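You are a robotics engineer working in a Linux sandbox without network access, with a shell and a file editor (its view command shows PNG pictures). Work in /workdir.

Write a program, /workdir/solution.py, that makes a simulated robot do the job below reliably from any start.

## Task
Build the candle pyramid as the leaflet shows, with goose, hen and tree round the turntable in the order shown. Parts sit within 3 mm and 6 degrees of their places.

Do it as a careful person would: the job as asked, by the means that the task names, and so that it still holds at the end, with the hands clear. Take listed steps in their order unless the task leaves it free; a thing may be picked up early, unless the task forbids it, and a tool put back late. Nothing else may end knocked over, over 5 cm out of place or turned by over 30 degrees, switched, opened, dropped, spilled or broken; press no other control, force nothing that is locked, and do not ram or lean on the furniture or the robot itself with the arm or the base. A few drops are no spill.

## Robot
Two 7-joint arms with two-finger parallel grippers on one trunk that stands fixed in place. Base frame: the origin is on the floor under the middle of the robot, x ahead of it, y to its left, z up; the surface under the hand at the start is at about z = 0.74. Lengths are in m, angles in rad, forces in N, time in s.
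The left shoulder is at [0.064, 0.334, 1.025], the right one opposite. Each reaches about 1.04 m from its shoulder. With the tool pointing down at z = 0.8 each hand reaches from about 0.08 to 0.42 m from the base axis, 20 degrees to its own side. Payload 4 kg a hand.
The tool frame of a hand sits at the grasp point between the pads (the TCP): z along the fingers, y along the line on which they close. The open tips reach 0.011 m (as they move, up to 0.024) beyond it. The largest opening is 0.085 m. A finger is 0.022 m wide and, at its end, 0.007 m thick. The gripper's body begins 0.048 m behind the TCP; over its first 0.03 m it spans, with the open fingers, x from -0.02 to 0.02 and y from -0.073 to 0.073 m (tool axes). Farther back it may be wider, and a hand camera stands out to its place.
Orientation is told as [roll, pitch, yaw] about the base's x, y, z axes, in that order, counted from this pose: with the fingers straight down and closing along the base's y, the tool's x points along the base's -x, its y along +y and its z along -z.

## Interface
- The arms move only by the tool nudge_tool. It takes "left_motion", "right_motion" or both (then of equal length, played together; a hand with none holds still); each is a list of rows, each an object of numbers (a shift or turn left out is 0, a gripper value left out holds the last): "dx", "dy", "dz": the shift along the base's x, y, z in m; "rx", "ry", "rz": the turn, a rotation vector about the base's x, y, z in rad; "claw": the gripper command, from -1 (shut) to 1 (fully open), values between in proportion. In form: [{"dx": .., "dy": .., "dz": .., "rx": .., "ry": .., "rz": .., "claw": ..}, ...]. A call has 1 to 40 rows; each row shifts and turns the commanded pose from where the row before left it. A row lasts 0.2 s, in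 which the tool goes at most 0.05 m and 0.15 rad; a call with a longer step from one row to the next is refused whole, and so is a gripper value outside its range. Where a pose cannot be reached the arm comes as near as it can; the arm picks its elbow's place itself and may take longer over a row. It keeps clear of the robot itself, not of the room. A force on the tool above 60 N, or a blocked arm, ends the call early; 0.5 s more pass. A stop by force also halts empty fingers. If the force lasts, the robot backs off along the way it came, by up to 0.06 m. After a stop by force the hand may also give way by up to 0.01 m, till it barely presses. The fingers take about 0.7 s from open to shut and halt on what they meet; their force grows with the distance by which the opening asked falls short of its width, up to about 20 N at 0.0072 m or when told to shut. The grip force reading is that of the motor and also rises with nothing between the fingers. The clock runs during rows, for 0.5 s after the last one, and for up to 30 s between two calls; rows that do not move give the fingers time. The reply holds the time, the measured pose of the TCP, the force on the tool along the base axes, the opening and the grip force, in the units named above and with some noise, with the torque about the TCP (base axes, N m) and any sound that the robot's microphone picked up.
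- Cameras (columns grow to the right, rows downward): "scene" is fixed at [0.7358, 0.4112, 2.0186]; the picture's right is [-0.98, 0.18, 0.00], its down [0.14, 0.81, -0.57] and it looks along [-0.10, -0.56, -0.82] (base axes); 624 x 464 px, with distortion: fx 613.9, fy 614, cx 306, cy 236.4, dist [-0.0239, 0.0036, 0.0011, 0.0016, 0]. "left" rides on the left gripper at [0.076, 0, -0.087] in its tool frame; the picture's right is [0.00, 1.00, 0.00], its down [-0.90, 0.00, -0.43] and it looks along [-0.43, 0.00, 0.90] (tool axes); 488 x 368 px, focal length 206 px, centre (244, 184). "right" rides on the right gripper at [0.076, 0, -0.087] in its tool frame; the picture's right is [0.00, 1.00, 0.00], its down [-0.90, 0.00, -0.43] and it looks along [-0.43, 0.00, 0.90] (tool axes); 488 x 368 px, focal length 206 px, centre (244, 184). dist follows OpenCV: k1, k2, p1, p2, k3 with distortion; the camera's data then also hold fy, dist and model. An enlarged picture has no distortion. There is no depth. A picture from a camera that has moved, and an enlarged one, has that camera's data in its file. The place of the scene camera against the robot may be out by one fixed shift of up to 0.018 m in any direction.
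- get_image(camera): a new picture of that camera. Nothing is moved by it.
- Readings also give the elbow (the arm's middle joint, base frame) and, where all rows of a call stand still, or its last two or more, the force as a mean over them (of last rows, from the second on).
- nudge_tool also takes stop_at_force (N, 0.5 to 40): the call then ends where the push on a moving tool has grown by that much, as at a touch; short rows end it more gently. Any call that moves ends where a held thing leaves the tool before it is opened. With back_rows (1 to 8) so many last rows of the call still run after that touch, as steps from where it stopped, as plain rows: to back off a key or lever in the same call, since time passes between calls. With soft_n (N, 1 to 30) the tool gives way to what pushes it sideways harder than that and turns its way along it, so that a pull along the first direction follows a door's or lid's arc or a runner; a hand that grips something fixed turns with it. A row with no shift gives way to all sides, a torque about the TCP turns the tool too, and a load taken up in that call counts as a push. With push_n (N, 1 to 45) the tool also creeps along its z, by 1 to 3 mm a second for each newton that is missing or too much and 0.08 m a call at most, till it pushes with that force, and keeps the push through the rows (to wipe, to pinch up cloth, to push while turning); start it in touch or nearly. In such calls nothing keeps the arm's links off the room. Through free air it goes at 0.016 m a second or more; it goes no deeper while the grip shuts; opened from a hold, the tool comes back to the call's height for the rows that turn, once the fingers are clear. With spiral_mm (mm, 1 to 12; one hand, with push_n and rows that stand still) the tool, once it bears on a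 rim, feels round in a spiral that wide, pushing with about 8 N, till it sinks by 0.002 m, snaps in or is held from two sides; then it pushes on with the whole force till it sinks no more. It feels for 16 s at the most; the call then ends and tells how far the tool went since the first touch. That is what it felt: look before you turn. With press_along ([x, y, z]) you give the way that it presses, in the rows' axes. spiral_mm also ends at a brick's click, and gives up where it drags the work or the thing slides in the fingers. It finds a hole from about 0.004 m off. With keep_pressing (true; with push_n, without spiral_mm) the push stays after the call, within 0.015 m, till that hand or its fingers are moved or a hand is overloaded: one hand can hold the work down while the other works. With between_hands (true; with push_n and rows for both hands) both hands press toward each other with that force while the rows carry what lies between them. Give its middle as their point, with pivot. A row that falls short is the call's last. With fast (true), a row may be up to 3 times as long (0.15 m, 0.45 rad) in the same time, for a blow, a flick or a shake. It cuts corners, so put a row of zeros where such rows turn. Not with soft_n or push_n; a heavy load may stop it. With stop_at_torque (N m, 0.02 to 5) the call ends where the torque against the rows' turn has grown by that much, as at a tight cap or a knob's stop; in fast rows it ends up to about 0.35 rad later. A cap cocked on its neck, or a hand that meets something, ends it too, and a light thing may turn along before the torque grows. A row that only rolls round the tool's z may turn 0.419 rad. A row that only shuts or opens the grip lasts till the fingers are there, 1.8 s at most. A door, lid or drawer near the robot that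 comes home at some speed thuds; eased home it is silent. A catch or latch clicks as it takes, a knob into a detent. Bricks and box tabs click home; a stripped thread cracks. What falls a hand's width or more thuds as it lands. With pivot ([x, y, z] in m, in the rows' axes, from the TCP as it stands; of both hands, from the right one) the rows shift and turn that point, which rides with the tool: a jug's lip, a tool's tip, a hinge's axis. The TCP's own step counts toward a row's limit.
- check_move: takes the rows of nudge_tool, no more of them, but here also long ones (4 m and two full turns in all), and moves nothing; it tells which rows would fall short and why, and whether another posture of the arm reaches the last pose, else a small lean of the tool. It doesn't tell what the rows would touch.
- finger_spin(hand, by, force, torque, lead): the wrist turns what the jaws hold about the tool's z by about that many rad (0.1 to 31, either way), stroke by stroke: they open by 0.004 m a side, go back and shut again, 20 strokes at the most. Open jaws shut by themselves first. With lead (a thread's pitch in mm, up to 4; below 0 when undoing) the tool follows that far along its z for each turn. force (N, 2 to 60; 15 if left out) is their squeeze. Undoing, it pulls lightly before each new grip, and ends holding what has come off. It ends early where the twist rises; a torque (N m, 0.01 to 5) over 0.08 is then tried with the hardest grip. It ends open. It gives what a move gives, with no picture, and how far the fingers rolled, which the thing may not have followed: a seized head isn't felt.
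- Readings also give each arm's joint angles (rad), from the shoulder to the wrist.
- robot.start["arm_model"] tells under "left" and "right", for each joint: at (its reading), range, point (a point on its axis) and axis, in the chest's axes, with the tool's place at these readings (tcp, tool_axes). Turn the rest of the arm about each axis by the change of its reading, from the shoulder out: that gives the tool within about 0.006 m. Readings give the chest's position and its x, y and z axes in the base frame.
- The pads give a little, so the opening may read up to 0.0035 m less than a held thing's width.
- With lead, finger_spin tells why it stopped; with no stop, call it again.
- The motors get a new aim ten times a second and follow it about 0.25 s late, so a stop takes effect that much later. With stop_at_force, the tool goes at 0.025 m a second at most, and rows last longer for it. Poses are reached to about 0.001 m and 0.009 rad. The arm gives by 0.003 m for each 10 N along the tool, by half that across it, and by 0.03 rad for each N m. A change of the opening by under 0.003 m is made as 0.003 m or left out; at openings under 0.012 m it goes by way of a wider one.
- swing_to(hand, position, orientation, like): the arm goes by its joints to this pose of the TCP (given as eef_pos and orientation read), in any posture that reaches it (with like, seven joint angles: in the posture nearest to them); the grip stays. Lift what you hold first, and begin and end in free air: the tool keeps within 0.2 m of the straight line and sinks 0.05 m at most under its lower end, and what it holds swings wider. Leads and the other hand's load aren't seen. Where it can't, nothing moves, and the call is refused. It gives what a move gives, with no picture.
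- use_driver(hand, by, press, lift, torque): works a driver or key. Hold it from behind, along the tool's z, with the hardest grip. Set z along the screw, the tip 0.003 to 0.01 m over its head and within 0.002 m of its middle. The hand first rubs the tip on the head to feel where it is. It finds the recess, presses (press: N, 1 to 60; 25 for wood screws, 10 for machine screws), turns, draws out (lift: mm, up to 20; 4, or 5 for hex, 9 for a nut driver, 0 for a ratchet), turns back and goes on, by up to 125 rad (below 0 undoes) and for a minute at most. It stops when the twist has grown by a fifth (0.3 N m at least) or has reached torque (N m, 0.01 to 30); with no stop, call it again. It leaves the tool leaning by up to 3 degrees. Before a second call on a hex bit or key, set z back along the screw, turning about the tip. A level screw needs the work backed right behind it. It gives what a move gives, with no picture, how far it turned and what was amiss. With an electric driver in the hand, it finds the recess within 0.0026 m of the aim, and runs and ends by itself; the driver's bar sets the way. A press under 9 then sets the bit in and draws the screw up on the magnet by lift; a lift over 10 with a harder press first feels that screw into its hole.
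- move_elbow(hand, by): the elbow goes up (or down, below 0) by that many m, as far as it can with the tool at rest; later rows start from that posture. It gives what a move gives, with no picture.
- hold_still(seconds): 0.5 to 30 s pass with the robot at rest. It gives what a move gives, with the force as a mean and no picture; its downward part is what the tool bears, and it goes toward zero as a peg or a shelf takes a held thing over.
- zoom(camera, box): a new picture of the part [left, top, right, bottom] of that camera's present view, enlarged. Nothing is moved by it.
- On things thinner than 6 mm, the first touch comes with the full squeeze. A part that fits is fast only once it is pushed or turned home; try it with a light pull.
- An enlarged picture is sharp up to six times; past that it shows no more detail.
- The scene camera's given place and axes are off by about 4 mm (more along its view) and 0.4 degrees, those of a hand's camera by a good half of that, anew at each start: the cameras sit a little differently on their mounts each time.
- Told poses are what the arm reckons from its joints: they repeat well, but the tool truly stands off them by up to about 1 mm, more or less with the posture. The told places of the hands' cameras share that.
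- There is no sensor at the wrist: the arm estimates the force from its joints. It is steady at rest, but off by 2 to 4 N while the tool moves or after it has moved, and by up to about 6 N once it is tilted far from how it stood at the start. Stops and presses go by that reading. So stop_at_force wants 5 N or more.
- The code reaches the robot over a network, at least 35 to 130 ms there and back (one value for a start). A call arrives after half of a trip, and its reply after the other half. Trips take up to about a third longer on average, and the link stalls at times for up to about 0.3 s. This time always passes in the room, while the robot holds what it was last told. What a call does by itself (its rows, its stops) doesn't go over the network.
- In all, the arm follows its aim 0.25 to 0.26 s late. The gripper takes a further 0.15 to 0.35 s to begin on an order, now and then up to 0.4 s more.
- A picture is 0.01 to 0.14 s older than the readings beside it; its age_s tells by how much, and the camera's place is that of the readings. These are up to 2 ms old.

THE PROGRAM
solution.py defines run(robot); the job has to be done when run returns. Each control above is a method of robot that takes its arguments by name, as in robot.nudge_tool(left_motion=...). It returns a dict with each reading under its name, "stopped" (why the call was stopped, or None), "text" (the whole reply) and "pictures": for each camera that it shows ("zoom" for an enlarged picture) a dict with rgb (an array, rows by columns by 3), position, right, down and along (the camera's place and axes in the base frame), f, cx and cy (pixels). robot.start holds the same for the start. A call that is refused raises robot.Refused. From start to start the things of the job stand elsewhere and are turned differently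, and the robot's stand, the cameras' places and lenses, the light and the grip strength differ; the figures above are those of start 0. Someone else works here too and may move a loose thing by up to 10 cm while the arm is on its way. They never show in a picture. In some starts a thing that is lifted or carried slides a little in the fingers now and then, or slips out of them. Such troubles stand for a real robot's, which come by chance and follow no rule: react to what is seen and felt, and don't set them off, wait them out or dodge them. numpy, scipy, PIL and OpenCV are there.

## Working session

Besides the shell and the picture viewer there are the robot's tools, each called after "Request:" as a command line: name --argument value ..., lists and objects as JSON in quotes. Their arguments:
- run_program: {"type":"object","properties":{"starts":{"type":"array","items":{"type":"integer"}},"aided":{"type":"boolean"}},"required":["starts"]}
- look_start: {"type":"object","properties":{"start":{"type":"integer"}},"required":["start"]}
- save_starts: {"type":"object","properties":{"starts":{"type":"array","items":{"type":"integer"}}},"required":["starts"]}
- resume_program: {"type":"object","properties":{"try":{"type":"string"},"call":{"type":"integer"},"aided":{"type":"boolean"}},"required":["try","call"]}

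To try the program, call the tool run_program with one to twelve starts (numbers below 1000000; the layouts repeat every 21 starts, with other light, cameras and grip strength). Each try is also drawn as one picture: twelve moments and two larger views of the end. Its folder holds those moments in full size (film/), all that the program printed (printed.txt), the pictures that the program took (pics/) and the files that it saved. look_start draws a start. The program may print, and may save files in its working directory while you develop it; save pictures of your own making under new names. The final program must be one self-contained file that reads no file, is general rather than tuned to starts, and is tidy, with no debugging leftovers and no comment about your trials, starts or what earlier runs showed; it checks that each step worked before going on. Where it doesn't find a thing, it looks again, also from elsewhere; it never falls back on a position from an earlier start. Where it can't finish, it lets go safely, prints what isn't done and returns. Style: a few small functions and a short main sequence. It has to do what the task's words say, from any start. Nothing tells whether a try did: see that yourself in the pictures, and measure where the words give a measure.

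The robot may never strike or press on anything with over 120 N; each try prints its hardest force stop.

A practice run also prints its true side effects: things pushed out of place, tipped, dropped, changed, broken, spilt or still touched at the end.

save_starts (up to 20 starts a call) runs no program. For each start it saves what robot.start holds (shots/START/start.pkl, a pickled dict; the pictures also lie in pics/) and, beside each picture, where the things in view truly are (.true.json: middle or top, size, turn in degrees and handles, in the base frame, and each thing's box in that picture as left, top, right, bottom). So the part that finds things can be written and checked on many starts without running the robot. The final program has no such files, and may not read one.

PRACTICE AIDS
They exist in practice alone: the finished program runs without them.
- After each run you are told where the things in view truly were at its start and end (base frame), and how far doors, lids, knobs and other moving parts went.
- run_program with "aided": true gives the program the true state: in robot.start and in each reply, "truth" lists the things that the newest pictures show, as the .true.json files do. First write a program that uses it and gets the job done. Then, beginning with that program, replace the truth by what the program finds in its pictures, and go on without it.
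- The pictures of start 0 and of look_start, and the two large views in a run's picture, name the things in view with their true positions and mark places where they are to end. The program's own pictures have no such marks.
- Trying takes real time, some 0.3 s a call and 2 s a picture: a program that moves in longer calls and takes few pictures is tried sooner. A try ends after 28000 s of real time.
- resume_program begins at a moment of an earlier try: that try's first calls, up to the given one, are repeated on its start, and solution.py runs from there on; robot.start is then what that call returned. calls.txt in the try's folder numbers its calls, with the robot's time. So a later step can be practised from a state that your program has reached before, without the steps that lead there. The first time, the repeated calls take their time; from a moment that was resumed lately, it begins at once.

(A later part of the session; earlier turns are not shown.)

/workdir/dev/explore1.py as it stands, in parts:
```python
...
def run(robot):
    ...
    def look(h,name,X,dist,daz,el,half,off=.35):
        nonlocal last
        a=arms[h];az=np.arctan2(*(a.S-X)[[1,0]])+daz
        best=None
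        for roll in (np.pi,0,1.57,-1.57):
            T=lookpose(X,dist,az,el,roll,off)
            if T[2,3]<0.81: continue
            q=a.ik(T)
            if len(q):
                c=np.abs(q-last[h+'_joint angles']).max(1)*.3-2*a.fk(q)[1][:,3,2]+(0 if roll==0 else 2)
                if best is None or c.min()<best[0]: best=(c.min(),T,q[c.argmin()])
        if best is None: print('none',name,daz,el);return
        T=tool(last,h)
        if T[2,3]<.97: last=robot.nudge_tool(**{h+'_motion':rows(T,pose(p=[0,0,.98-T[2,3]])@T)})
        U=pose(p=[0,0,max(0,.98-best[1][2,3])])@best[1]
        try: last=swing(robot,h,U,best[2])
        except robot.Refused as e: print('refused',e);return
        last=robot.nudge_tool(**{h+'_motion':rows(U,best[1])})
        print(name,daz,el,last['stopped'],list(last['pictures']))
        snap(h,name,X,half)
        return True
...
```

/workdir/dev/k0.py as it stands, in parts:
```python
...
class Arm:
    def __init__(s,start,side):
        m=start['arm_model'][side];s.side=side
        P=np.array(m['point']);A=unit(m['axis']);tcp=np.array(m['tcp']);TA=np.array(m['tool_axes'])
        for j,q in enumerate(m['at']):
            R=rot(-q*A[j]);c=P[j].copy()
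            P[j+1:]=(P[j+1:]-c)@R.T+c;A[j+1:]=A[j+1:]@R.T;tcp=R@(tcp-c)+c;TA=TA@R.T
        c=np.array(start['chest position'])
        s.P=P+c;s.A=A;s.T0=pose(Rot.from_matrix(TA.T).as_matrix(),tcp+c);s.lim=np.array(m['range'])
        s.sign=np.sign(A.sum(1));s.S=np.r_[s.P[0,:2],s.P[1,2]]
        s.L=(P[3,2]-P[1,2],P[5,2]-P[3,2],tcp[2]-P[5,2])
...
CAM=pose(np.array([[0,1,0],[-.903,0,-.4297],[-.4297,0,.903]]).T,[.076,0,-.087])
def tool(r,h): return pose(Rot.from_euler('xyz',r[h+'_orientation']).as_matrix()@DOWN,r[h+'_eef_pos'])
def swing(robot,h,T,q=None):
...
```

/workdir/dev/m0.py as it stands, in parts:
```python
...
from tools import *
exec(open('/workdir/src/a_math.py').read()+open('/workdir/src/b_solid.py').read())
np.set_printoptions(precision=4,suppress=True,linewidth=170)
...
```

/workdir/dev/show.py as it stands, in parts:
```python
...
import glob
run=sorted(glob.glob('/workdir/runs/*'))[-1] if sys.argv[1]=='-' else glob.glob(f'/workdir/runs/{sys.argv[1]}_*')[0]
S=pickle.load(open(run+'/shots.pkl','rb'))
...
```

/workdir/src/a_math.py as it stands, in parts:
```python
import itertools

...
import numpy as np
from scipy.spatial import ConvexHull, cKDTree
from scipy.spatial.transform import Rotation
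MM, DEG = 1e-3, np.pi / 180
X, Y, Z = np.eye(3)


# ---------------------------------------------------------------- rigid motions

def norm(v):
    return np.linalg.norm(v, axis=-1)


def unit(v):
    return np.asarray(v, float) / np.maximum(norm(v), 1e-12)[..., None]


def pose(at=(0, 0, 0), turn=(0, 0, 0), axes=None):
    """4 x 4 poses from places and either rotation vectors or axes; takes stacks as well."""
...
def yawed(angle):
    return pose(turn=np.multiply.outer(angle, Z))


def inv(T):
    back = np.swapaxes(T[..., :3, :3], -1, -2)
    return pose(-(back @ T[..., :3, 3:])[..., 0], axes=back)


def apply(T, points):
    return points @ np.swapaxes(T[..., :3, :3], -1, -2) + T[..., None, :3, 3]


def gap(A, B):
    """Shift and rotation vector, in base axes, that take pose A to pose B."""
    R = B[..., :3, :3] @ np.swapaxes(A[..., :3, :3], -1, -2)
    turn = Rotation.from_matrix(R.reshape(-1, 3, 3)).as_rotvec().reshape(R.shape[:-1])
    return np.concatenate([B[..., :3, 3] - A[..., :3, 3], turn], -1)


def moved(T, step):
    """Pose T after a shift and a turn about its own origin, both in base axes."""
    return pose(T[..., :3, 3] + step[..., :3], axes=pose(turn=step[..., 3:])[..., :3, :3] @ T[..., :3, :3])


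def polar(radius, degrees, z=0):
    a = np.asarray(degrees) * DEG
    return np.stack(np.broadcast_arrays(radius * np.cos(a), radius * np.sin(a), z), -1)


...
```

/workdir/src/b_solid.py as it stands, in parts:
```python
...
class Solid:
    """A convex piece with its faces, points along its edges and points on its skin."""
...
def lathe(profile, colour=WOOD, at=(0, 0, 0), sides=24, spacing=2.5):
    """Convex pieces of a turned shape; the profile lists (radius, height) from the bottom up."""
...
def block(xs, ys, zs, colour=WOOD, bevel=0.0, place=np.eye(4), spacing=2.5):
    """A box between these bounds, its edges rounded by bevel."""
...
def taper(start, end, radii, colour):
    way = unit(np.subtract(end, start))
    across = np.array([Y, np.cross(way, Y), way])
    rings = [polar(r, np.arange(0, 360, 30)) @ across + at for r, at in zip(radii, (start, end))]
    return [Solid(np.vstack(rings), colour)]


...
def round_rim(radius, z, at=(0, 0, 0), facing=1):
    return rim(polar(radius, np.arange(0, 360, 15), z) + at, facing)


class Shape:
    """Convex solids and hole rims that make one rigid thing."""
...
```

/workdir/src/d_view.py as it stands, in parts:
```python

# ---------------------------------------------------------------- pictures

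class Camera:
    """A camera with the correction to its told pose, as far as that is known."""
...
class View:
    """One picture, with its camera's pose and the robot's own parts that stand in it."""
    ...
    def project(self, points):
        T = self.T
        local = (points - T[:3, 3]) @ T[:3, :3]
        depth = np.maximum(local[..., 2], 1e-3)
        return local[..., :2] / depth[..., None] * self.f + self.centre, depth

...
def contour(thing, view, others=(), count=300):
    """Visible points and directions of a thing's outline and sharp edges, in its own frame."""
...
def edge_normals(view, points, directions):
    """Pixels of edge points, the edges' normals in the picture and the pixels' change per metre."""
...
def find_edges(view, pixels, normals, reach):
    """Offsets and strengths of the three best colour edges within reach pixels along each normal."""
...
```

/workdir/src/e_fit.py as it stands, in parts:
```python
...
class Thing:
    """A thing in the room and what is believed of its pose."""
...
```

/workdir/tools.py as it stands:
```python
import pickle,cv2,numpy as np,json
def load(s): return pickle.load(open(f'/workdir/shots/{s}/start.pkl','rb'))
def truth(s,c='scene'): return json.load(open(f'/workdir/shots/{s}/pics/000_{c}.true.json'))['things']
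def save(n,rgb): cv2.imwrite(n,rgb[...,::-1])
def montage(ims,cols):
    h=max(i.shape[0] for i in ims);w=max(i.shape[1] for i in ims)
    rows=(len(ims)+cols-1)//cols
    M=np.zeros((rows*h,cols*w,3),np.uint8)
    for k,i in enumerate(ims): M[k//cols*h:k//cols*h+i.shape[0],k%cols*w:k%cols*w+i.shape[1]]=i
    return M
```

View /workdir/tmp/a.png

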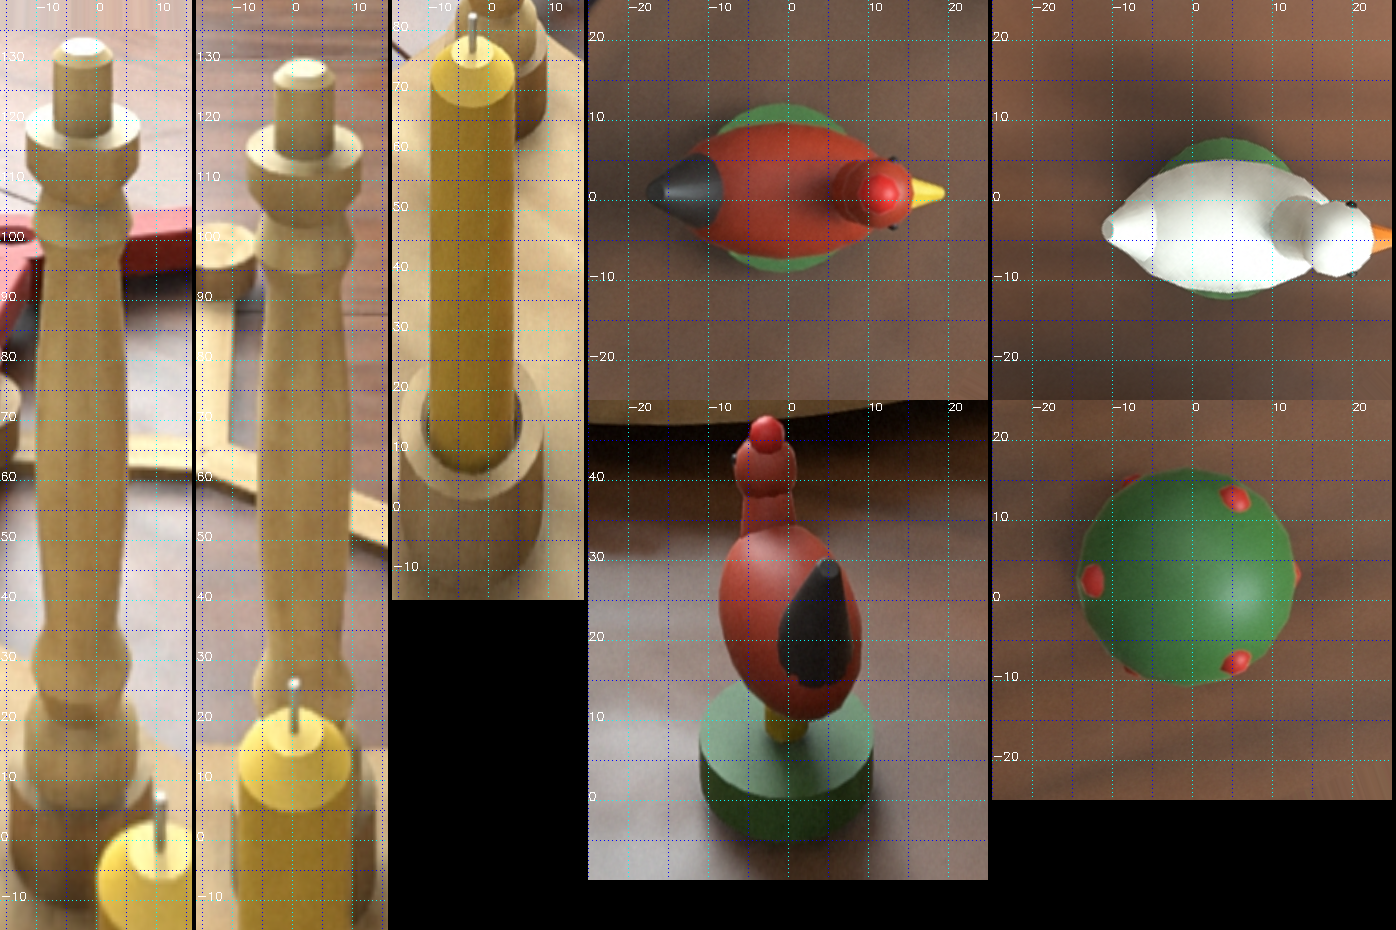

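```bash
cd /workdir/src && cat > c_shapes.py <<'E'


# ---------------------------------------------------------------- the kit (z up, origin under the middle)

THIRDS = (90, 210, 330)
SIXTHS = range(0, 360, 60)


def rounded(radius, top, bevel):
    a = np.arange(0, 91, 30) * DEG
    return list(zip(radius - bevel + bevel * np.cos(a), top - bevel + bevel * np.sin(a)))


def base_shape():
    solids = lathe([(118, 0), (118, 10)] + rounded(116.5, 30, 2), sides=64, spacing=4)
    solids += lathe([(13.1, 30), (13.1, 46)], OTHER)
    rims = [round_rim(5.3, 46)]
    for a in THIRDS:
        socket, cup = polar(76, a), polar(96, a + 180)
        solids += lathe([(12.2, 30), (12.2, 43.5)], RED, socket)
        solids += lathe([(17.5, 30), (17.5, 31), (11, 31), (11, 48)], OTHER, cup)
        rims += [round_rim(6.8, 43.5, socket), round_rim(8.6, 48, cup)]
    return Shape(solids, rims)


def turntable_shape(R=52, z0=16, z1=22, rs=4, rr=34, ro=14.5, ri=12, zr=26):
    solids = lathe([(2.5, 0), (rs, 1.5), (rs, z0)]) + lathe([(R, z0), (R, z1)], sides=48)
    solids += lathe([(rs, z1), (rs, 162.5), (rs - 1.3, 164)])
    for a in THIRDS:
        solids += lathe([(ro, z1), (ro, zr)], RED, polar(rr, a))
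    return Shape(solids, [round_rim(ri, zr, polar(rr, a)) for a in THIRDS])


def column_shape():
    return Shape(lathe([(3.7, 0), (5, 1.4), (5, 12), (9.5, 12), (9.5, 17), (6.3, 22), (8.2, 27.5), (6.1, 36), (7.2, 50),
                        (7.7, 64), (7.4, 80), (6.4, 96), (8.2, 102), (6.3, 107), (9.5, 112), (9.5, 117.5), (5, 117.5),
                        (5, 129.6), (3.7, 131)]))


def candle_shape():
    return Shape(lathe([(6, 0), (7, 1), (7, 71), (3.4, 75)], YELLOW))


def yoke_shape(R=76, rb=13, h=12, w=7.5, rc=13, hh=7, hc=6):
    solids, holes = lathe([(rc, 0), (rc, h)], RED), [(hc, (0, 0, 0))]
    for a in THIRDS:
        solids += lathe([(rb, 0), (rb, h)], RED, polar(R, a))
        solids += block((0, R), (-w, w), (0.1, h - 0.1), RED, 1.5, yawed(a * DEG))
        holes.append((hh, polar(R, a)))
    return Shape(solids, [round_rim(r, z, at, way) for r, at in holes for z, way in ((h, 1), (0, -1))])


def hub_shape(R=31, z0=0, h=28, rh=21, a=4.3, rk=7.9, zk=48, rt=2, zt=54):
    square = np.array([[rh - a, -a, h], [rh + a, -a, h], [rh + a, a, h], [rh - a, a, h]])
    solids = lathe([(R, z0)] + rounded(R, h, 1), sides=48) + lathe([(rk, h), (rk, zk), (rt, zt)], RED)
    return Shape(solids, [rim(apply(yawed(k * DEG), square)) for k in SIXTHS])


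def vane_shape(x0=-4.5, x1=37.5, w=5, h=10, p=3.75, L=18, xr=27.5, wr=7.8, xa=92.5, wa=22.7, xb=99, wb=21.2,
               xc=103.5, wc=12.4, xt=106.5, t=1.25, roll=35, zb=5):
    outline = [(xr, wr), (xa, wa), (xb, wb), (xc, wc), (xt, 3)]
    blade = np.array([(x, k * y, j * t) for x, y in outline for k in (1, -1) for j in (1, -1)])
    return Shape(block((x0, x1), (-w, w), (0, h), bevel=1) + block((-p, p), (-p, p), (-L, 1), bevel=0.5)
                 + [Solid(apply(pose((0, 0, zb), X * roll * DEG), blade))])


def foot():
    return lathe([(11, 0), (11, 7)], GREEN)


def goose_shape():
    return Shape(foot() + lathe([(2.5, 7), (2.5, 14)], OTHER) + egg((0, 0, 22), (14, 8.5, 9), WHITE)
                 + taper((8, 0, 25), (11, 0, 44), (4, 3), WHITE) + egg((11, 0, 45.5), (4.5, 4.5, 4.5), WHITE)
                 + taper((-9, 0, 24), (-17, 0, 29), (5, 1), WHITE) + taper((14, 0, 45.5), (21, 0, 45), (2, 0.6), OTHER))


def hen_shape():
    return Shape(foot() + lathe([(2.5, 7), (2.5, 14)], OTHER) + egg((0, 0, 21), (14, 8.5, 9), RED)
                 + taper((8, 0, 24), (11, 0, 33), (4, 3), RED) + egg((11, 0, 34), (4.2, 4.2, 4.2), RED)
                 + taper((-9, 0, 23), (-17, 0, 30), (5, 1), OTHER) + taper((14, 0, 34), (19, 0, 34), (1.8, 0.6), OTHER))


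def tree_shape():
    return Shape(foot() + lathe([(3, 7), (3, 25)], OTHER) + egg((0, 0, 37), (13.5, 13.5, 13.5), GREEN))


SHAPES = {"base": base_shape(), "turntable": turntable_shape(), "column": column_shape(), "candle": candle_shape(),
          "yoke": yoke_shape(), "hub": hub_shape(), "vane": vane_shape(), "goose": goose_shape(), "hen": hen_shape(),
          "tree": tree_shape()}
E
cat > g_arm.py <<'E'


# ---------------------------------------------------------------- the robot's body

TOOL_DOWN = np.diag([-1.0, 1.0, -1.0])
FULL_OPENING = 0.085
HAND_CAMERA = pose((0.076, 0, -0.087), axes=np.array([[0, -0.903, -0.4297], [1, 0, 0], [0, -0.4297, 0.903]]))
BALL = unit(np.random.default_rng(1).normal(size=(300, 3)))


def finger_tip(opening):
    """How far the finger tips reach beyond the TCP."""
    return np.sqrt(0.05715 ** 2 - (opening / 2 - 0.0049) ** 2) - 0.032


def link(start, end, radius, half_width):
    ends = np.vstack([polar(radius, np.arange(0, 360, 45))[:, :2] + at for at in (start, end)])
    return [Solid([(x, y, z) for x in (-half_width, half_width) for y, z in ends], OTHER, 4)]


@functools.cache
def hand_shape(opening_mm):
    half, tip = opening_mm / 2, finger_tip(opening_mm * MM) / MM
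    solids = block((-20, 20), (-19, 19), (-80, -48), OTHER, spacing=4)
    solids += block((-30, 30), (-42, 42), (-105, -74), OTHER, 8, spacing=6)
    knuckle = np.array([half - 12.5, tip - 51 - 47.5])
    for side in (np.array([1, 1]), np.array([-1, 1])):
        inner, outer = np.array([half + 7.8, tip - 44.6]), np.array([half + 25.7, tip - 51])
        elbow = np.array([54.5 + 7.6 * half / 42.5, -63 - 24 * half / 42.5])
        solids += block((-11, 11), sorted(side[0] * np.array([half, half + 7])), (tip - 37.5, tip), OTHER)
        solids += link(side * (half + 7, tip - 24), side * outer, 6, 13.5) + link(side * inner, side * outer, 6, 13.5)
        solids += link(side * (12.7, -76.6), side * inner, 6, 19.5) + link(side * outer, side * elbow, 6, 13.5)
        solids += link(side * (30.6, -83), side * elbow, 6, 10)
    return Shape(solids)


WRIST_BALLS = np.array([[0, 0, -0.115, 0.043], [0, 0, -0.145, 0.046], [0, 0, -0.175, 0.046], [0, 0, -0.21, 0.046],
                        [0.08, 0, -0.1, 0.034], [0.05, 0, -0.115, 0.025],
                        [-0.055, 0.022, -0.165, 0.028], [-0.055, -0.022, -0.165, 0.028]])


class Arm:
    """One arm: its kinematics, its latest readings and what it holds."""

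    def __init__(self, start, side):
        model, chest = start["arm_model"][side], np.array(start["chest position"])
        self.side, self.limits = side, np.array(model["range"])
        self.points, self.axes = np.array(model["point"]) + chest, unit(model["axis"])
        self.home = pose(model["tcp"] + chest, axes=Rotation.from_matrix(np.transpose(model["tool_axes"])).as_matrix())
        for j, angle in enumerate(model["at"]):
            back = pose(self.points[j], -angle * self.axes[j]) @ pose(-self.points[j])
            self.points[j:], self.axes[j:] = apply(back, self.points[j:]), self.axes[j:] @ back[:3, :3].T
            self.home = back @ self.home
        self.shoulder = np.r_[self.points[0, :2], self.points[1, 2]]
        self.lengths = np.diff(np.r_[self.points[[1, 3, 5], 2], self.home[2, 3]])
        self.camera = Camera(side, 3 * MM, 0.3 * DEG)
        self.held, self.grip = None, np.eye(4)
        self.read(start)

    def read(self, reply):
        get = lambda name: np.array(reply[f"{self.side}_{name}"])
        self.T = pose(get("eef_pos"), axes=Rotation.from_euler("xyz", get("orientation")).as_matrix() @ TOOL_DOWN)
        self.q, self.opening, self.force = get("joint angles"), float(get("gripper_width")), get("force")
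        if self.held:
            self.held.T = self.T @ self.grip

    def forward(self, q):
        """Tool poses, and the joints' places and axes, for a stack of postures."""
        R, shift, places, axes = np.eye(3), np.zeros((len(q), 3)), [], []
        for point, axis, angle in zip(self.points, self.axes, q.T[:, :, None, None]):
            places.append(R @ point + shift)
            K = np.cross(np.eye(3), axis)
            R = R @ (np.eye(3) + np.sin(angle) * K + (1 - np.cos(angle)) * K @ K)
            axes.append(R @ axis)
            shift = places[-1] - R @ point
        return pose(shift, axes=R) @ self.home, np.stack(places, 1), np.stack(axes, 1)

    def follow(self, q, T):
        """The postures next to q that put the tool at T, and whether they do within the joints' ranges."""
        q = np.broadcast_to(q, np.broadcast_shapes(q.shape, T.shape[:-2] + (7,))).reshape(-1, 7)
        for _ in range(7):
            tool, places, axes = self.forward(q)
            error = gap(tool, T)
            J = np.concatenate([np.cross(axes, tool[:, None, :3, 3] - places), axes], 2)
            step = (J @ np.linalg.solve(J.transpose(0, 2, 1) @ J + 1e-5 * np.eye(6), error[..., None]))[..., 0]
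            q = q + step / np.maximum(1, norm(step) / 0.4)[:, None]
        return q, (norm(error) < 5e-4) & (self.slack(q) > 0.06)

    def slack(self, q):
        return np.minimum(q - self.limits[:, 0], self.limits[:, 1] - q).min(-1)

    def postures(self, T):
        """Rough postures for a stack of tool poses, with what each costs (infinite: out of reach)."""
        upper, lower, hand = self.lengths
        reach = T[:, None, :3, 3] - hand * T[:, None, :3, 2] - self.shoulder
        bend = (norm(reach) ** 2 - upper ** 2 - lower ** 2) / (2 * upper * lower)
        elbow = np.arccos(np.clip(bend, -1, 1))
        lift = np.arctan2(lower * np.sin(elbow), upper + lower * bend)[..., None]
        swivel, out = np.linspace(-1.2, 1.2, 7), unit(reach)
        aside = unit(np.cross(Z, out))
        up = np.cos(swivel)[:, None] * np.cross(out, aside) + np.sin(swivel)[:, None] * aside
        z, y = np.cos(lift) * out + np.sin(lift) * up, np.cross(up, out)
        arm = np.stack([np.cross(y, z), y, z], -1)
        fore = arm @ pose(turn=elbow[..., None] * Y)[..., :3, :3]
        wrist = np.swapaxes(fore, -1, -2) @ T[:, None, :3, :3] @ self.home[:3, :3].T
        elbow = np.broadcast_to(elbow[..., None], z.shape[:2] + (1,))
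        q = np.hstack([np.concatenate([zyz(arm, 1), elbow, zyz(wrist, k)], -1) for k in (1, -1)])
        q *= np.sign(self.axes.sum(1))
        cost = (0.25 * np.tile(swivel, 2) ** 2 + 6 * np.maximum(0.4 - self.slack(q), 0)
                + 2 * np.maximum(0.35 - abs(q[..., 5]), 0) + 1.5 * np.maximum(0.6 - q[..., 3], 0))
        return q, np.where((self.slack(q) > 0.12) & (q[..., 3] > 0.25), cost, np.inf)

    def balls(self, q):
        """Middles and radii of balls that enclose the links and the wrist, for a stack of postures."""
        tool, places, _ = self.forward(q)
        runs = [(1, 3, 8), (3, 5, 7), (5, 6, 3)]
        middles = [places[:, a, None] + np.linspace(0.2 * (a == 1), 1, n, endpoint=False)[:, None]
                   * (places[:, b] - places[:, a])[:, None] for a, b, n in runs]
        radii = np.r_[np.repeat([0.065, 0.058, 0.055], [8, 7, 3]), WRIST_BALLS[:, 3]]
        return np.concatenate(middles + [apply(tool, WRIST_BALLS[:, :3])], 1), radii, tool

    def hand(self, opening=None):
        return hand_shape(2 * round((self.opening if opening is None else opening) / (2 * MM)))

    def cloud(self, q=None, opening=None):
        """Points on the arm's skin."""
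        middles, radii, tool = self.balls((self.q if q is None else q)[None])
        post = self.shoulder - np.outer(np.arange(0, 0.3, 0.04), Z)
        balls = np.vstack([middles[0], post])[:, None] + np.r_[radii, [0.055] * len(post)][:, None, None] * BALL
        return np.vstack([balls.reshape(-1, 3), apply(tool[0], self.hand(opening).skin[:, :3])])


def zyz(R, way):
    return np.stack([np.arctan2(way * R[..., 1, 2], way * R[..., 0, 2]), way * np.arccos(np.clip(R[..., 2, 2], -1, 1)),
                     np.arctan2(way * R[..., 2, 1], -way * R[..., 2, 0])], -1)
E
sed -i 's/^import itertools/import functools\nimport itertools/' a_math.py
cat > h_path.py <<'E'


# ---------------------------------------------------------------- free space and paths

class Space:
    """What an arm has to keep clear of: the table's top and a cloud of points."""

    def __init__(self, table, clouds):
        self.table, self.tree = table, cKDTree(np.vstack(clouds), balanced_tree=False)

    def clearance(self, points, radii=0.0, limit=0.03):
        """The least room round each set of points (or balls), counted up to limit."""
        far = self.tree.query(points, distance_upper_bound=limit + np.max(radii))[0]
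        return np.minimum((np.minimum(far, points[..., 2] - self.table) - radii).min(-1), limit)


class Body:
    """An arm with a given opening and load, thinned out for checking paths."""

    def __init__(self, arm, space, opening=None, load=None):
        self.arm, self.space = arm, space
        points = arm.hand(opening).skin[:, :3]
        if load is not None:
            points = np.vstack([points, load])
        self.points = points[np.unique(np.round(points / 0.012), axis=0, return_index=True)[1]]

    def room(self, q):
        middles, radii, tool = self.arm.balls(q)
        return np.minimum(self.space.clearance(middles, radii), self.space.clearance(apply(tool, self.points)) - 4 * MM)

    def passable(self, start, end, margins):
        """Whether the straight way between two postures is free, given the room at hand at its ends."""
        swing = abs(end - start) @ [0.8, 0.8, 0.5, 0.6, 0.3, 0.33, 0.1]
        share = np.linspace(0, 1, int(swing / 0.025) + 3)
        need = np.minimum(margins[0] + 0.1 * swing * share, margins[1] + 0.1 * swing * (1 - share))
        need = np.minimum(need - 2 * MM, TRAVEL_ROOM)
        q = start + share[:, None] * (end - start)
        tool = self.arm.forward(q)[0][:, :3, 3]
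        line = tool[0] + share[:, None] * (tool[-1] - tool[0])
        if norm(tool - line).max() > 0.16 or tool[:, 2].min() < line[:, 2].min() - 0.035:
            return False
        return all((self.room(q[k::3]) >= need[k::3]).all() for k in (1, 0, 2))

    def path(self, start, goal):
        """Postures that lead from start to goal by straight swings, or None."""
        rng = np.random.default_rng(0)
        ends = np.array([start, goal])
        if self.passable(start, goal, self.room(ends)):
            return [goal]
        tools = self.arm.forward(ends)[0]
        steps = [[0, 0, 0.07], [0, 0, 0.16], [-0.05, 0, 0.05], [-0.1, 0, 0.12], [-0.15, 0, 0.22]]
        nodes = [ends]
        for q, T in zip(ends, tools):
            out = unit((T[:3, 3] - self.arm.shoulder) * [1, 1, 0])
            lifted, ok = self.arm.follow(q, pose(np.array(steps) @ [out, np.cross(Z, out), Z]) @ T)
            nodes.append(lifted[ok])
        blend = start + rng.uniform(0.1, 0.9, (60, 1)) * (goal - start)
        blend += rng.normal(size=blend.shape) * rng.uniform(0, 0.5, (60, 1)) - rng.uniform(0, 0.5, (60, 1)) * np.eye(7)[1]
        nodes = np.vstack(nodes + [blend[self.arm.slack(blend) > 0.1]])
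        room = self.room(nodes)
        keep = (room > TRAVEL_ROOM) | (np.arange(len(nodes)) < 2)
        nodes, room = nodes[keep], room[keep]
        cost, checked = abs(nodes[:, None] - nodes).max(2) + 0.2 * norm(nodes[:, None] - nodes) + 0.8, set()
        for _ in range(150):
            total, before = dijkstra(cost, indices=0, return_predecessors=True)
            if np.isinf(total[1]):
                break
            route = [1]
            while route[0]:
                route.insert(0, before[route[0]])
            for a, b in zip(route, route[1:]):
                if (a, b) not in checked and not self.passable(nodes[a], nodes[b], room[[a, b]]):
                    cost[a, b] = cost[b, a] = np.inf
                    break
                checked.add((a, b))
            else:
                return list(nodes[route[1:]])
        return None
E
sed -i 's/^from scipy.spatial import/from scipy.sparse.csgraph import dijkstra\nfrom scipy.spatial import/' a_math.py
cat >> a_math.py <<'E'
E
python3 - <<'E'
s=open('/workdir/src/a_math.py').read()
s=s.replace("X, Y, Z = np.eye(3)\n","""X, Y, Z = np.eye(3)

TABLE = 0.74                                        # rough height of the table's top
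PIXEL_ORIGIN = 0.5                                  # told centres count from the first pixel's corner
EDGE_FLOOR = 0.012                                  # weakest step of log colour that counts as an edge
VIEW_SLIP = np.repeat([0.4 * MM, 0.03 * DEG], 3)    # how far a camera's pose may be out from view to view
TRAVEL_ROOM = 0.02                                  # room kept round the arm and its load on the way
""")
open('/workdir/src/a_math.py','w').write(s)
E
cat > j_rig.py <<'E'


# ---------------------------------------------------------------- moving and looking

class Trouble(Exception):
    """A step did not go as planned."""


class Rig:
    """The robot, and the things known to be round it."""

    def __init__(self, robot):
        self.robot, self.table, self.things = robot, TABLE, []
        self.arms = [Arm(robot.start, side) for side in ("left", "right")]
        self.scene = Camera("scene", 12 * MM, 0.5 * DEG)
        self.lenses = {name: dict(picture) for name, picture in robot.start["pictures"].items()}

    def call(self, control, **arguments):
        try:
            reply = getattr(self.robot, control)(**arguments)
        except self.robot.Refused as refusal:
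            raise Trouble(f"{control} was refused: {refusal}") from None
        for arm in self.arms:
            if f"{arm.side}_eef_pos" in reply:
                arm.read(reply)
        return reply

    def other(self, arm):
        return self.arms[arm is self.arms[0]]

    def clouds(self, without=()):
        return [apply(t.T, t.shape.skin[:, :3]) for t in self.things if t not in without]

    def body(self, arm):
        """The arm as it is now, among everything else as it is now."""
        space = Space(self.table, self.clouds([arm.held]) + [self.other(arm).cloud()])
        return Body(arm, space, load=apply(arm.grip, arm.held.shape.skin[:, :3]) if arm.held else None)

    def swing(self, arm, path):
        for q in path:
            T = arm.forward(q[None])[0][0]
            angles = Rotation.from_matrix(T[:3, :3] @ TOOL_DOWN).as_euler("xyz")
            reply = self.call("swing_to", hand=arm.side, position=T[:3, 3].tolist(), orientation=angles.tolist(),
                              like=q.tolist())
            if reply["stopped"]:
                raise Trouble(f"the {arm.side} arm was stopped on its way: {reply['stopped']}")

    def slide(self, arm, *goals, opening=None, pace=0.03, **options):
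        """Move the tool through these poses in straight lines; returns why it was stopped, if it was."""
        rows = []
        for start, goal in zip((arm.T,) + goals, goals):
            step = gap(start, goal)
            count = int(max(norm(step[:3]) / pace, norm(step[3:]) / (4 * pace))) + 1
            rows += [dict(zip(("dx", "dy", "dz", "rx", "ry", "rz"), (step / count).tolist())) for _ in range(count)]
        if opening is not None:
            rows = rows or [{}]
            rows[0]["claw"] = float(np.clip(2 * opening / FULL_OPENING - 1, -1, 1))
        for first in range(0, len(rows), 40):
            stopped = self.call("nudge_tool", **{f"{arm.side}_motion": rows[first:first + 40]}, **options)["stopped"]
            if stopped:
                return stopped
        return None

    def snap(self, arm, points=None):
        """A picture from a hand's camera (or, with no arm, the scene's), enlarged to frame these points."""
        camera = arm.camera if arm else self.scene
        lens = self.lenses[camera.name]
        whole = View(lens, camera)
        if arm:
            whole.told = arm.T @ HAND_CAMERA
        low, high = np.zeros(2), whole.size.astype(float)
        if points is not None:
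            pixels = np.clip(whole.project(points)[0], 0, whole.size)
            half = whole.size / 2 * np.clip((np.ptp(pixels, axis=0) / whole.size).max(), 1 / 6, 1)
            middle = np.clip((pixels.min(0) + pixels.max(0)) / 2, half, whole.size - half)
            low, high = middle - half, middle + half
        reply = self.call("zoom", camera=camera.name, box=np.r_[low, high].round(1).tolist())
        return View(reply["pictures"]["zoom"], camera, [(a.hand(), a.T) for a in self.arms])

    def travel(self, arm, tools, costs=0.0):
        """Take the tool to the best of these poses that it can get to; returns that one's index."""
        body = self.body(arm)
        q, cost = arm.postures(tools)
        cost = cost + np.reshape(costs, (-1, 1)) + 0.25 * abs(q - arm.q).max(-1)
        order = np.argsort(cost, axis=None)[:min(240, np.isfinite(cost).sum())]
        tries = 0
        for batch in np.array_split(order, len(order) // 12 + 1) if len(order) else ():
            index = batch // q.shape[1]
            goals, ok = arm.follow(q.reshape(-1, 7)[batch], tools[index])
            ok &= body.room(goals) > 0.5 * TRAVEL_ROOM
            for goal, k in list(zip(goals[ok], index[ok]))[:3]:
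                path, tries = body.path(arm.q, goal), tries + 1
                if path:
                    self.swing(arm, path)
                    return k
            if tries > 6:
                break
        raise Trouble(f"no way was found for the {arm.side} arm")


def viewpoints(target, distance, ways, raised=15):
    """Tool poses whose camera sees the target from these directions, a little above the picture's middle."""
    ways = unit(np.atleast_2d(ways))
    across = unit(np.cross(Z, ways) + 1e-6 * Y)
    eyes = pose(target + distance * ways, axes=np.stack([across, np.cross(across, ways), -ways], -1))
    rolls = yawed(np.arange(0, 360, 30) * DEG) @ pose(turn=-raised * DEG * X) @ inv(HAND_CAMERA)
    return (eyes[:, None] @ rolls).reshape(-1, 4, 4)


def bearing(azimuth, elevation):
    return polar(np.cos(np.multiply(elevation, DEG)), azimuth, np.sin(np.multiply(elevation, DEG)))
E
cd /workdir && cat > dev/lib.py <<'E'
"""dev loader: exec all src files into the caller's namespace"""
import glob,sys,pickle,time
sys.path.insert(0,'/workdir')
from tools import load,truth,save,montage
for _f in sorted(glob.glob('/workdir/src/*.py')): exec(compile(open(_f).read(),_f,'exec'))
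np.set_printoptions(precision=4,suppress=True,linewidth=170)
KIND={'pyramid base':'base','turned column':'column','pyramid candle':'candle','pyramid turntable':'turntable','wooden goose':'goose','wooden hen':'hen','wooden apple tree':'tree','pyramid yoke':'yoke','vane hub':'hub','pyramid vane':'vane'}
def rough_things(tr):
    out=[]
    for t in tr:
        k=KIND[t['name']];sh=SHAPES[k];T=pose(t['centre'],Z*t['yaw']*DEG)
        mid=sh.middle*[0,0,1] if k in('goose','hen') else sh.middle
        out.append(Thing(k,T@pose(-mid)))
    return out
class Rec:
    """wraps the robot: records calls and zoom pictures"""
    def __init__(s,robot): s.r=robot;s.start=robot.start;s.Refused=robot.Refused;s.log=[];s.tag='';s.last=robot.start
    def __getattr__(s,n):
        def f(**k):
            t0=time.time()
            try: r=getattr(s.r,n)(**k)
            except s.r.Refused as e: s.log.append((n,k,{'refused':str(e)},s.tag,0));raise
            s.log.append((n,k,r,s.tag,time.time()-t0))
            if 'clock' in r and 'left_eef_pos' in r: s.last=r
            return r
        return f
    def dump(s): pickle.dump((s.start,s.log),open('log.pkl','wb'))
E
cat > solution.py <<'E'
exec(open('/workdir/dev/lib.py').read())
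def run(robot):
    rec=Rec(robot);rig=Rig(rec);L,R=rig.arms
    rig.things=rough_things(robot.start['truth']);get=lambda k:[t for t in rig.things if t.kind==k]
    B=get('base')[0].T[:3,3]
    SHAPES['wall']=Shape(block((250,400),(-250,250),(0,320),spacing=10));rig.things.append(Thing('wall',pose((B[0],0.02,.74))))
    def look(arm,tag,X,dist,daz,el,half,raised=15):
        rec.tag=tag;X=np.array(X)
        az=np.degrees(np.arctan2(*(arm.shoulder-X)[[1,0]]))+daz
        t0=time.time()
        try: rig.travel(arm,viewpoints(X,dist,bearing(az,el),raised))
        except Trouble as e: print(tag,daz,el,e);return False
        rig.snap(arm,X+half*BALL);return True
    try:
        # the right gripper seen by the left camera
        P=np.array([.42,-.05,1.05])
        rig.travel(R,pose(P,axes=TOOL_DOWN)[None])
        look(L,'hand',P+[0,0,.09],.33,0,5,.15)
        rig.slide(R,moved(R.T,np.r_[0,0,0,0,0,1.57]));rig.snap(L,P+[0,0,.09]+.15*BALL)
        rig.slide(R,opening=.02);rig.snap(L,P+[0,0,.04]+.08*BALL);rig.snap(R)
        rig.slide(R,moved(R.T,np.r_[0,0,0,0,0,-.8]));rig.snap(L,P+[0,0,.04]+.08*BALL)
        rig.slide(R,moved(R.T,np.r_[0,0,0,0,0,-1.57]));rig.snap(L,P+[0,0,.09]+.15*BALL)
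        rec.tag='tiny'
        for d in (.0003,.0003,-.0003,-.001,.005): rig.slide(R,moved(R.T,np.r_[d,d,d,0,0,d*5]))
        rig.slide(R,opening=.085)
        rig.travel(R,pose((.35,-.45,1.1),axes=TOOL_DOWN)[None])
        for dist,daz,el,ra in [(.22,0,80,10),(.4,0,70,-5),(.25,70,50,25),(.25,-60,45,15),(.3,0,45,30)]: look(L,'base',B+[0,0,.03],dist,daz,el,.135,ra)
        for k in range(2):
            X=apply(get('base')[0].T,np.array([polar(.076,90+120*k,.04)]))[0];look(L,'base',X,.18,30*k,55,.06,10)
        X=get('column')[1].T[:3,3]+[-.03,0,.04]
        for dist,daz,el in [(.3,0,75),(.25,60,40),(.28,-70,45)]: look(L,'stand',X,dist,daz,el,.12)
        X=get('yoke')[0].T[:3,3]
        for dist,daz,el in [(.25,0,60),(.3,40,50),(.3,-40,50)]: look(L,'yoke',X+[0,-.03,0],dist,daz,el,.12)
        X=get('turntable')[0].T[:3,3]
        for dist,daz,el in [(.3,0,80),(.25,60,35),(.25,-70,35),(.22,150,45)]: look(L,'turntable',X+[.02,0,.05],dist,daz,el,.11)
        for k in ('goose','hen'):
            t=get(k)[0];a=np.degrees(np.arctan2(t.T[1,0],t.T[0,0]))-np.degrees(np.arctan2(*(L.shoulder-t.T[:3,3])[[1,0]]))
            for d in (90,-90): look(L,k,t.T[:3,3]+[0,0,.025],.22,a+d,38,.035)
        rig.travel(L,pose((.35,.45,1.1),axes=TOOL_DOWN)[None])
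        for dist,daz,el in [(.3,0,80),(.25,40,50),(.25,-50,50)]: look(R,'rack',(.73,-.2,.76),dist,daz,el,.18)
        for dist,daz,el,ra in [(.17,0,80,10),(.3,0,70,-5),(.2,70,40,25),(.2,-70,40,10)]: look(R,'hub',get('hub')[0].T[:3,3]+[0,0,.025],dist,daz,el,.042,ra)
        for dist,daz,el,ra in [(.2,0,70,10),(.25,30,45,0),(.22,-30,50,20)]: look(R,'vane',(.888,-.09,.75),dist,daz,el,.062,ra)
        for dist,daz,el,ra in [(.2,0,80,10),(.2,70,45,20),(.2,-70,45,20)]: look(R,'vane',(.752,-.114,.775),dist,daz,el,.062,ra)
        look(R,'tree',get('tree')[0].T[:3,3]+[0,0,.025],.22,80,38,.035)
        for daz in (0,35): look(R,'leaflet',(1.05,0,.88),.5,daz,30,.28)
    finally: rec.dump()
E
cat > dev/logs.py <<'E'
exec(open('/workdir/dev/lib.py').read())
def rundir(n,start=None):
    g=sorted(glob.glob('/workdir/runs/*' if n is None else f'/workdir/runs/{int(n):03d}_start{"*" if start is None else start}'));return g[-1]
def readlog(n,start=None): return pickle.load(open(rundir(n,start)+'/log.pkl','rb'))
def logviews(n,start=None):
    st,log=readlog(n,start);arms=[Arm(st,s) for s in('left','right')];cams={a.side:a.camera for a in arms};cams['scene']=Camera('scene',.012,.5*DEG);V=[]
    for i,(name,k,r,tag,dt) in enumerate(log):
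        if 'left_eef_pos' in r:
            for a in arms: a.read(r)
        if name=='zoom' and 'pictures' in r:
            v=View(r['pictures']['zoom'],cams[k['camera']],[(a.hand(),a.T) for a in arms]);v.tag=tag;v.call=i+1;v.truth=r.get('truth');v.tools={a.side:(a.T,a.q,a.opening) for a in arms};V.append(v)
    return V,arms,st
def draw(view,things,scale=1,others=(),label=None):
    im=cv2.resize(view.rgb,None,fx=scale,fy=scale,interpolation=cv2.INTER_CUBIC if scale>1 else cv2.INTER_AREA)
    for t in things:
        e=contour(t,view,list(things)+list(others),500)
        if not len(e): continue
        px,n,_=edge_normals(view,apply(t.T,e[:,:3]),e[:,3:]@t.T[:3,:3].T)
        off,st=find_edges(view,px,n,4)
        ok=((abs(off)<1)&(st>0)).any(1)
        for p,o in zip(px,ok): cv2.circle(im,tuple(np.round(((p+.5)*scale-.5)*16).astype(int)),11,(0,255,255) if o else (0,0,255),-1,cv2.LINE_AA,4)
    if label is not None: cv2.putText(im,str(label),(3,14),0,.5,(0,255,0),1)
    return im
def mk(shape,T):
    SHAPES['x']=shape;return Thing('x',T)
E
python3 -c "
exec(open('dev/lib.py').read())
st=load(2);t0=time.time();a=Arm(st,'left');print(a.forward(a.q[None])[0][0]-a.T)
q,c=a.postures(a.T[None]);print(q[0][c[0].argmin()],a.q,a.follow(q[0],a.T)[1]);print(len(a.hand().skin),len(Body(a,None).points),time.time()-t0)
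"
```

```text
[[ 0.     -0.0002 -0.0006  0.0001]
 [-0.0002 -0.      0.0011  0.0001]
 [ 0.0006  0.0011  0.     -0.0002]
 [ 0.      0.      0.      0.    ]]
[-0.4474  0.3975 -0.9177  1.5111  0.3168  1.3917  2.654 ] [-0.129  0.323 -0.422  1.499  0.134  1.351  2.84 ] [ True  True False  True  True  True  True  True  True  True False  True  True  True]
3362 337 0.08378458023071289
```

Request:
run_program --starts '[2]' --aided true

```text
start 2: the program ran to its end; ended at 199 s after 108 calls; force stops 0; side effects: none; picture: runs/008_start2/film.png
truly, at the start (base frame, m): pyramid base middle [0.702, 0.131, 0.764], turned -90.0 degrees; turned column middle [0.67, 0.4, 0.82], turned -90.0 degrees; pyramid candle middle [0.61, 0.4, 0.791], turned -90.0 degrees; turned column middle [0.67, 0.345, 0.82], turned -90.0 degrees; pyramid candle middle [0.61, 0.345, 0.791], turned -90.0 degrees; turned column middle [0.67, 0.29, 0.82], turned -90.0 degrees; pyramid candle middle [0.61, 0.29, 0.791], turned -90.0 degrees; pyramid turntable middle [0.525, 0.542, 0.82], turned -133.0 degrees; wooden goose middle [0.548, 0.101, 0.765], turned 132.0 degrees; wooden hen middle [0.533, 0.043, 0.759], turned 38.0 degrees; wooden apple tree middle [0.607, -0.311, 0.765], turned 72.0 degrees; pyramid yoke middle [0.818, 0.456, 0.751], turned -125.0 degrees; vane hub middle [0.601, -0.408, 0.767], turned 79.0 degrees; pyramid vane middle [0.752, -0.059, 0.772], turned 0.0 degrees; pyramid vane middle [0.752, -0.114, 0.772], turned 0.0 degrees; pyramid vane middle [0.888, -0.09, 0.751], turned -101.0 degrees
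truly, at the end (base frame, m): pyramid base middle [0.702, 0.131, 0.764], turned -90.0 degrees; turned column middle [0.67, 0.4, 0.82], turned -90.0 degrees; pyramid candle middle [0.61, 0.4, 0.791], turned -90.0 degrees; turned column middle [0.67, 0.345, 0.82], turned -90.0 degrees; pyramid candle middle [0.61, 0.345, 0.791], turned -90.0 degrees; turned column middle [0.67, 0.29, 0.82], turned -90.0 degrees; pyramid candle middle [0.61, 0.29, 0.791], turned -90.0 degrees; pyramid turntable middle [0.525, 0.542, 0.82], turned -133.0 degrees; wooden goose middle [0.548, 0.101, 0.765], turned 132.0 degrees; wooden hen middle [0.533, 0.043, 0.759], turned 38.0 degrees; wooden apple tree middle [0.607, -0.311, 0.765], turned 72.0 degrees; pyramid yoke middle [0.818, 0.456, 0.751], turned -125.0 degrees; vane hub middle [0.601, -0.408, 0.767], turned 79.0 degrees; pyramid vane middle [0.752, -0.059, 0.772], turned 0.0 degrees; pyramid vane middle [0.752, -0.114, 0.772], turned 0.0 degrees; pyramid vane middle [0.888, -0.09, 0.751], turned -101.0 degrees
hand 0 5 no way was found for the left arm
turntable 150 45 no way was found for the left arm
hen -200.7609302809004 38 no way was found for the left arm
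```

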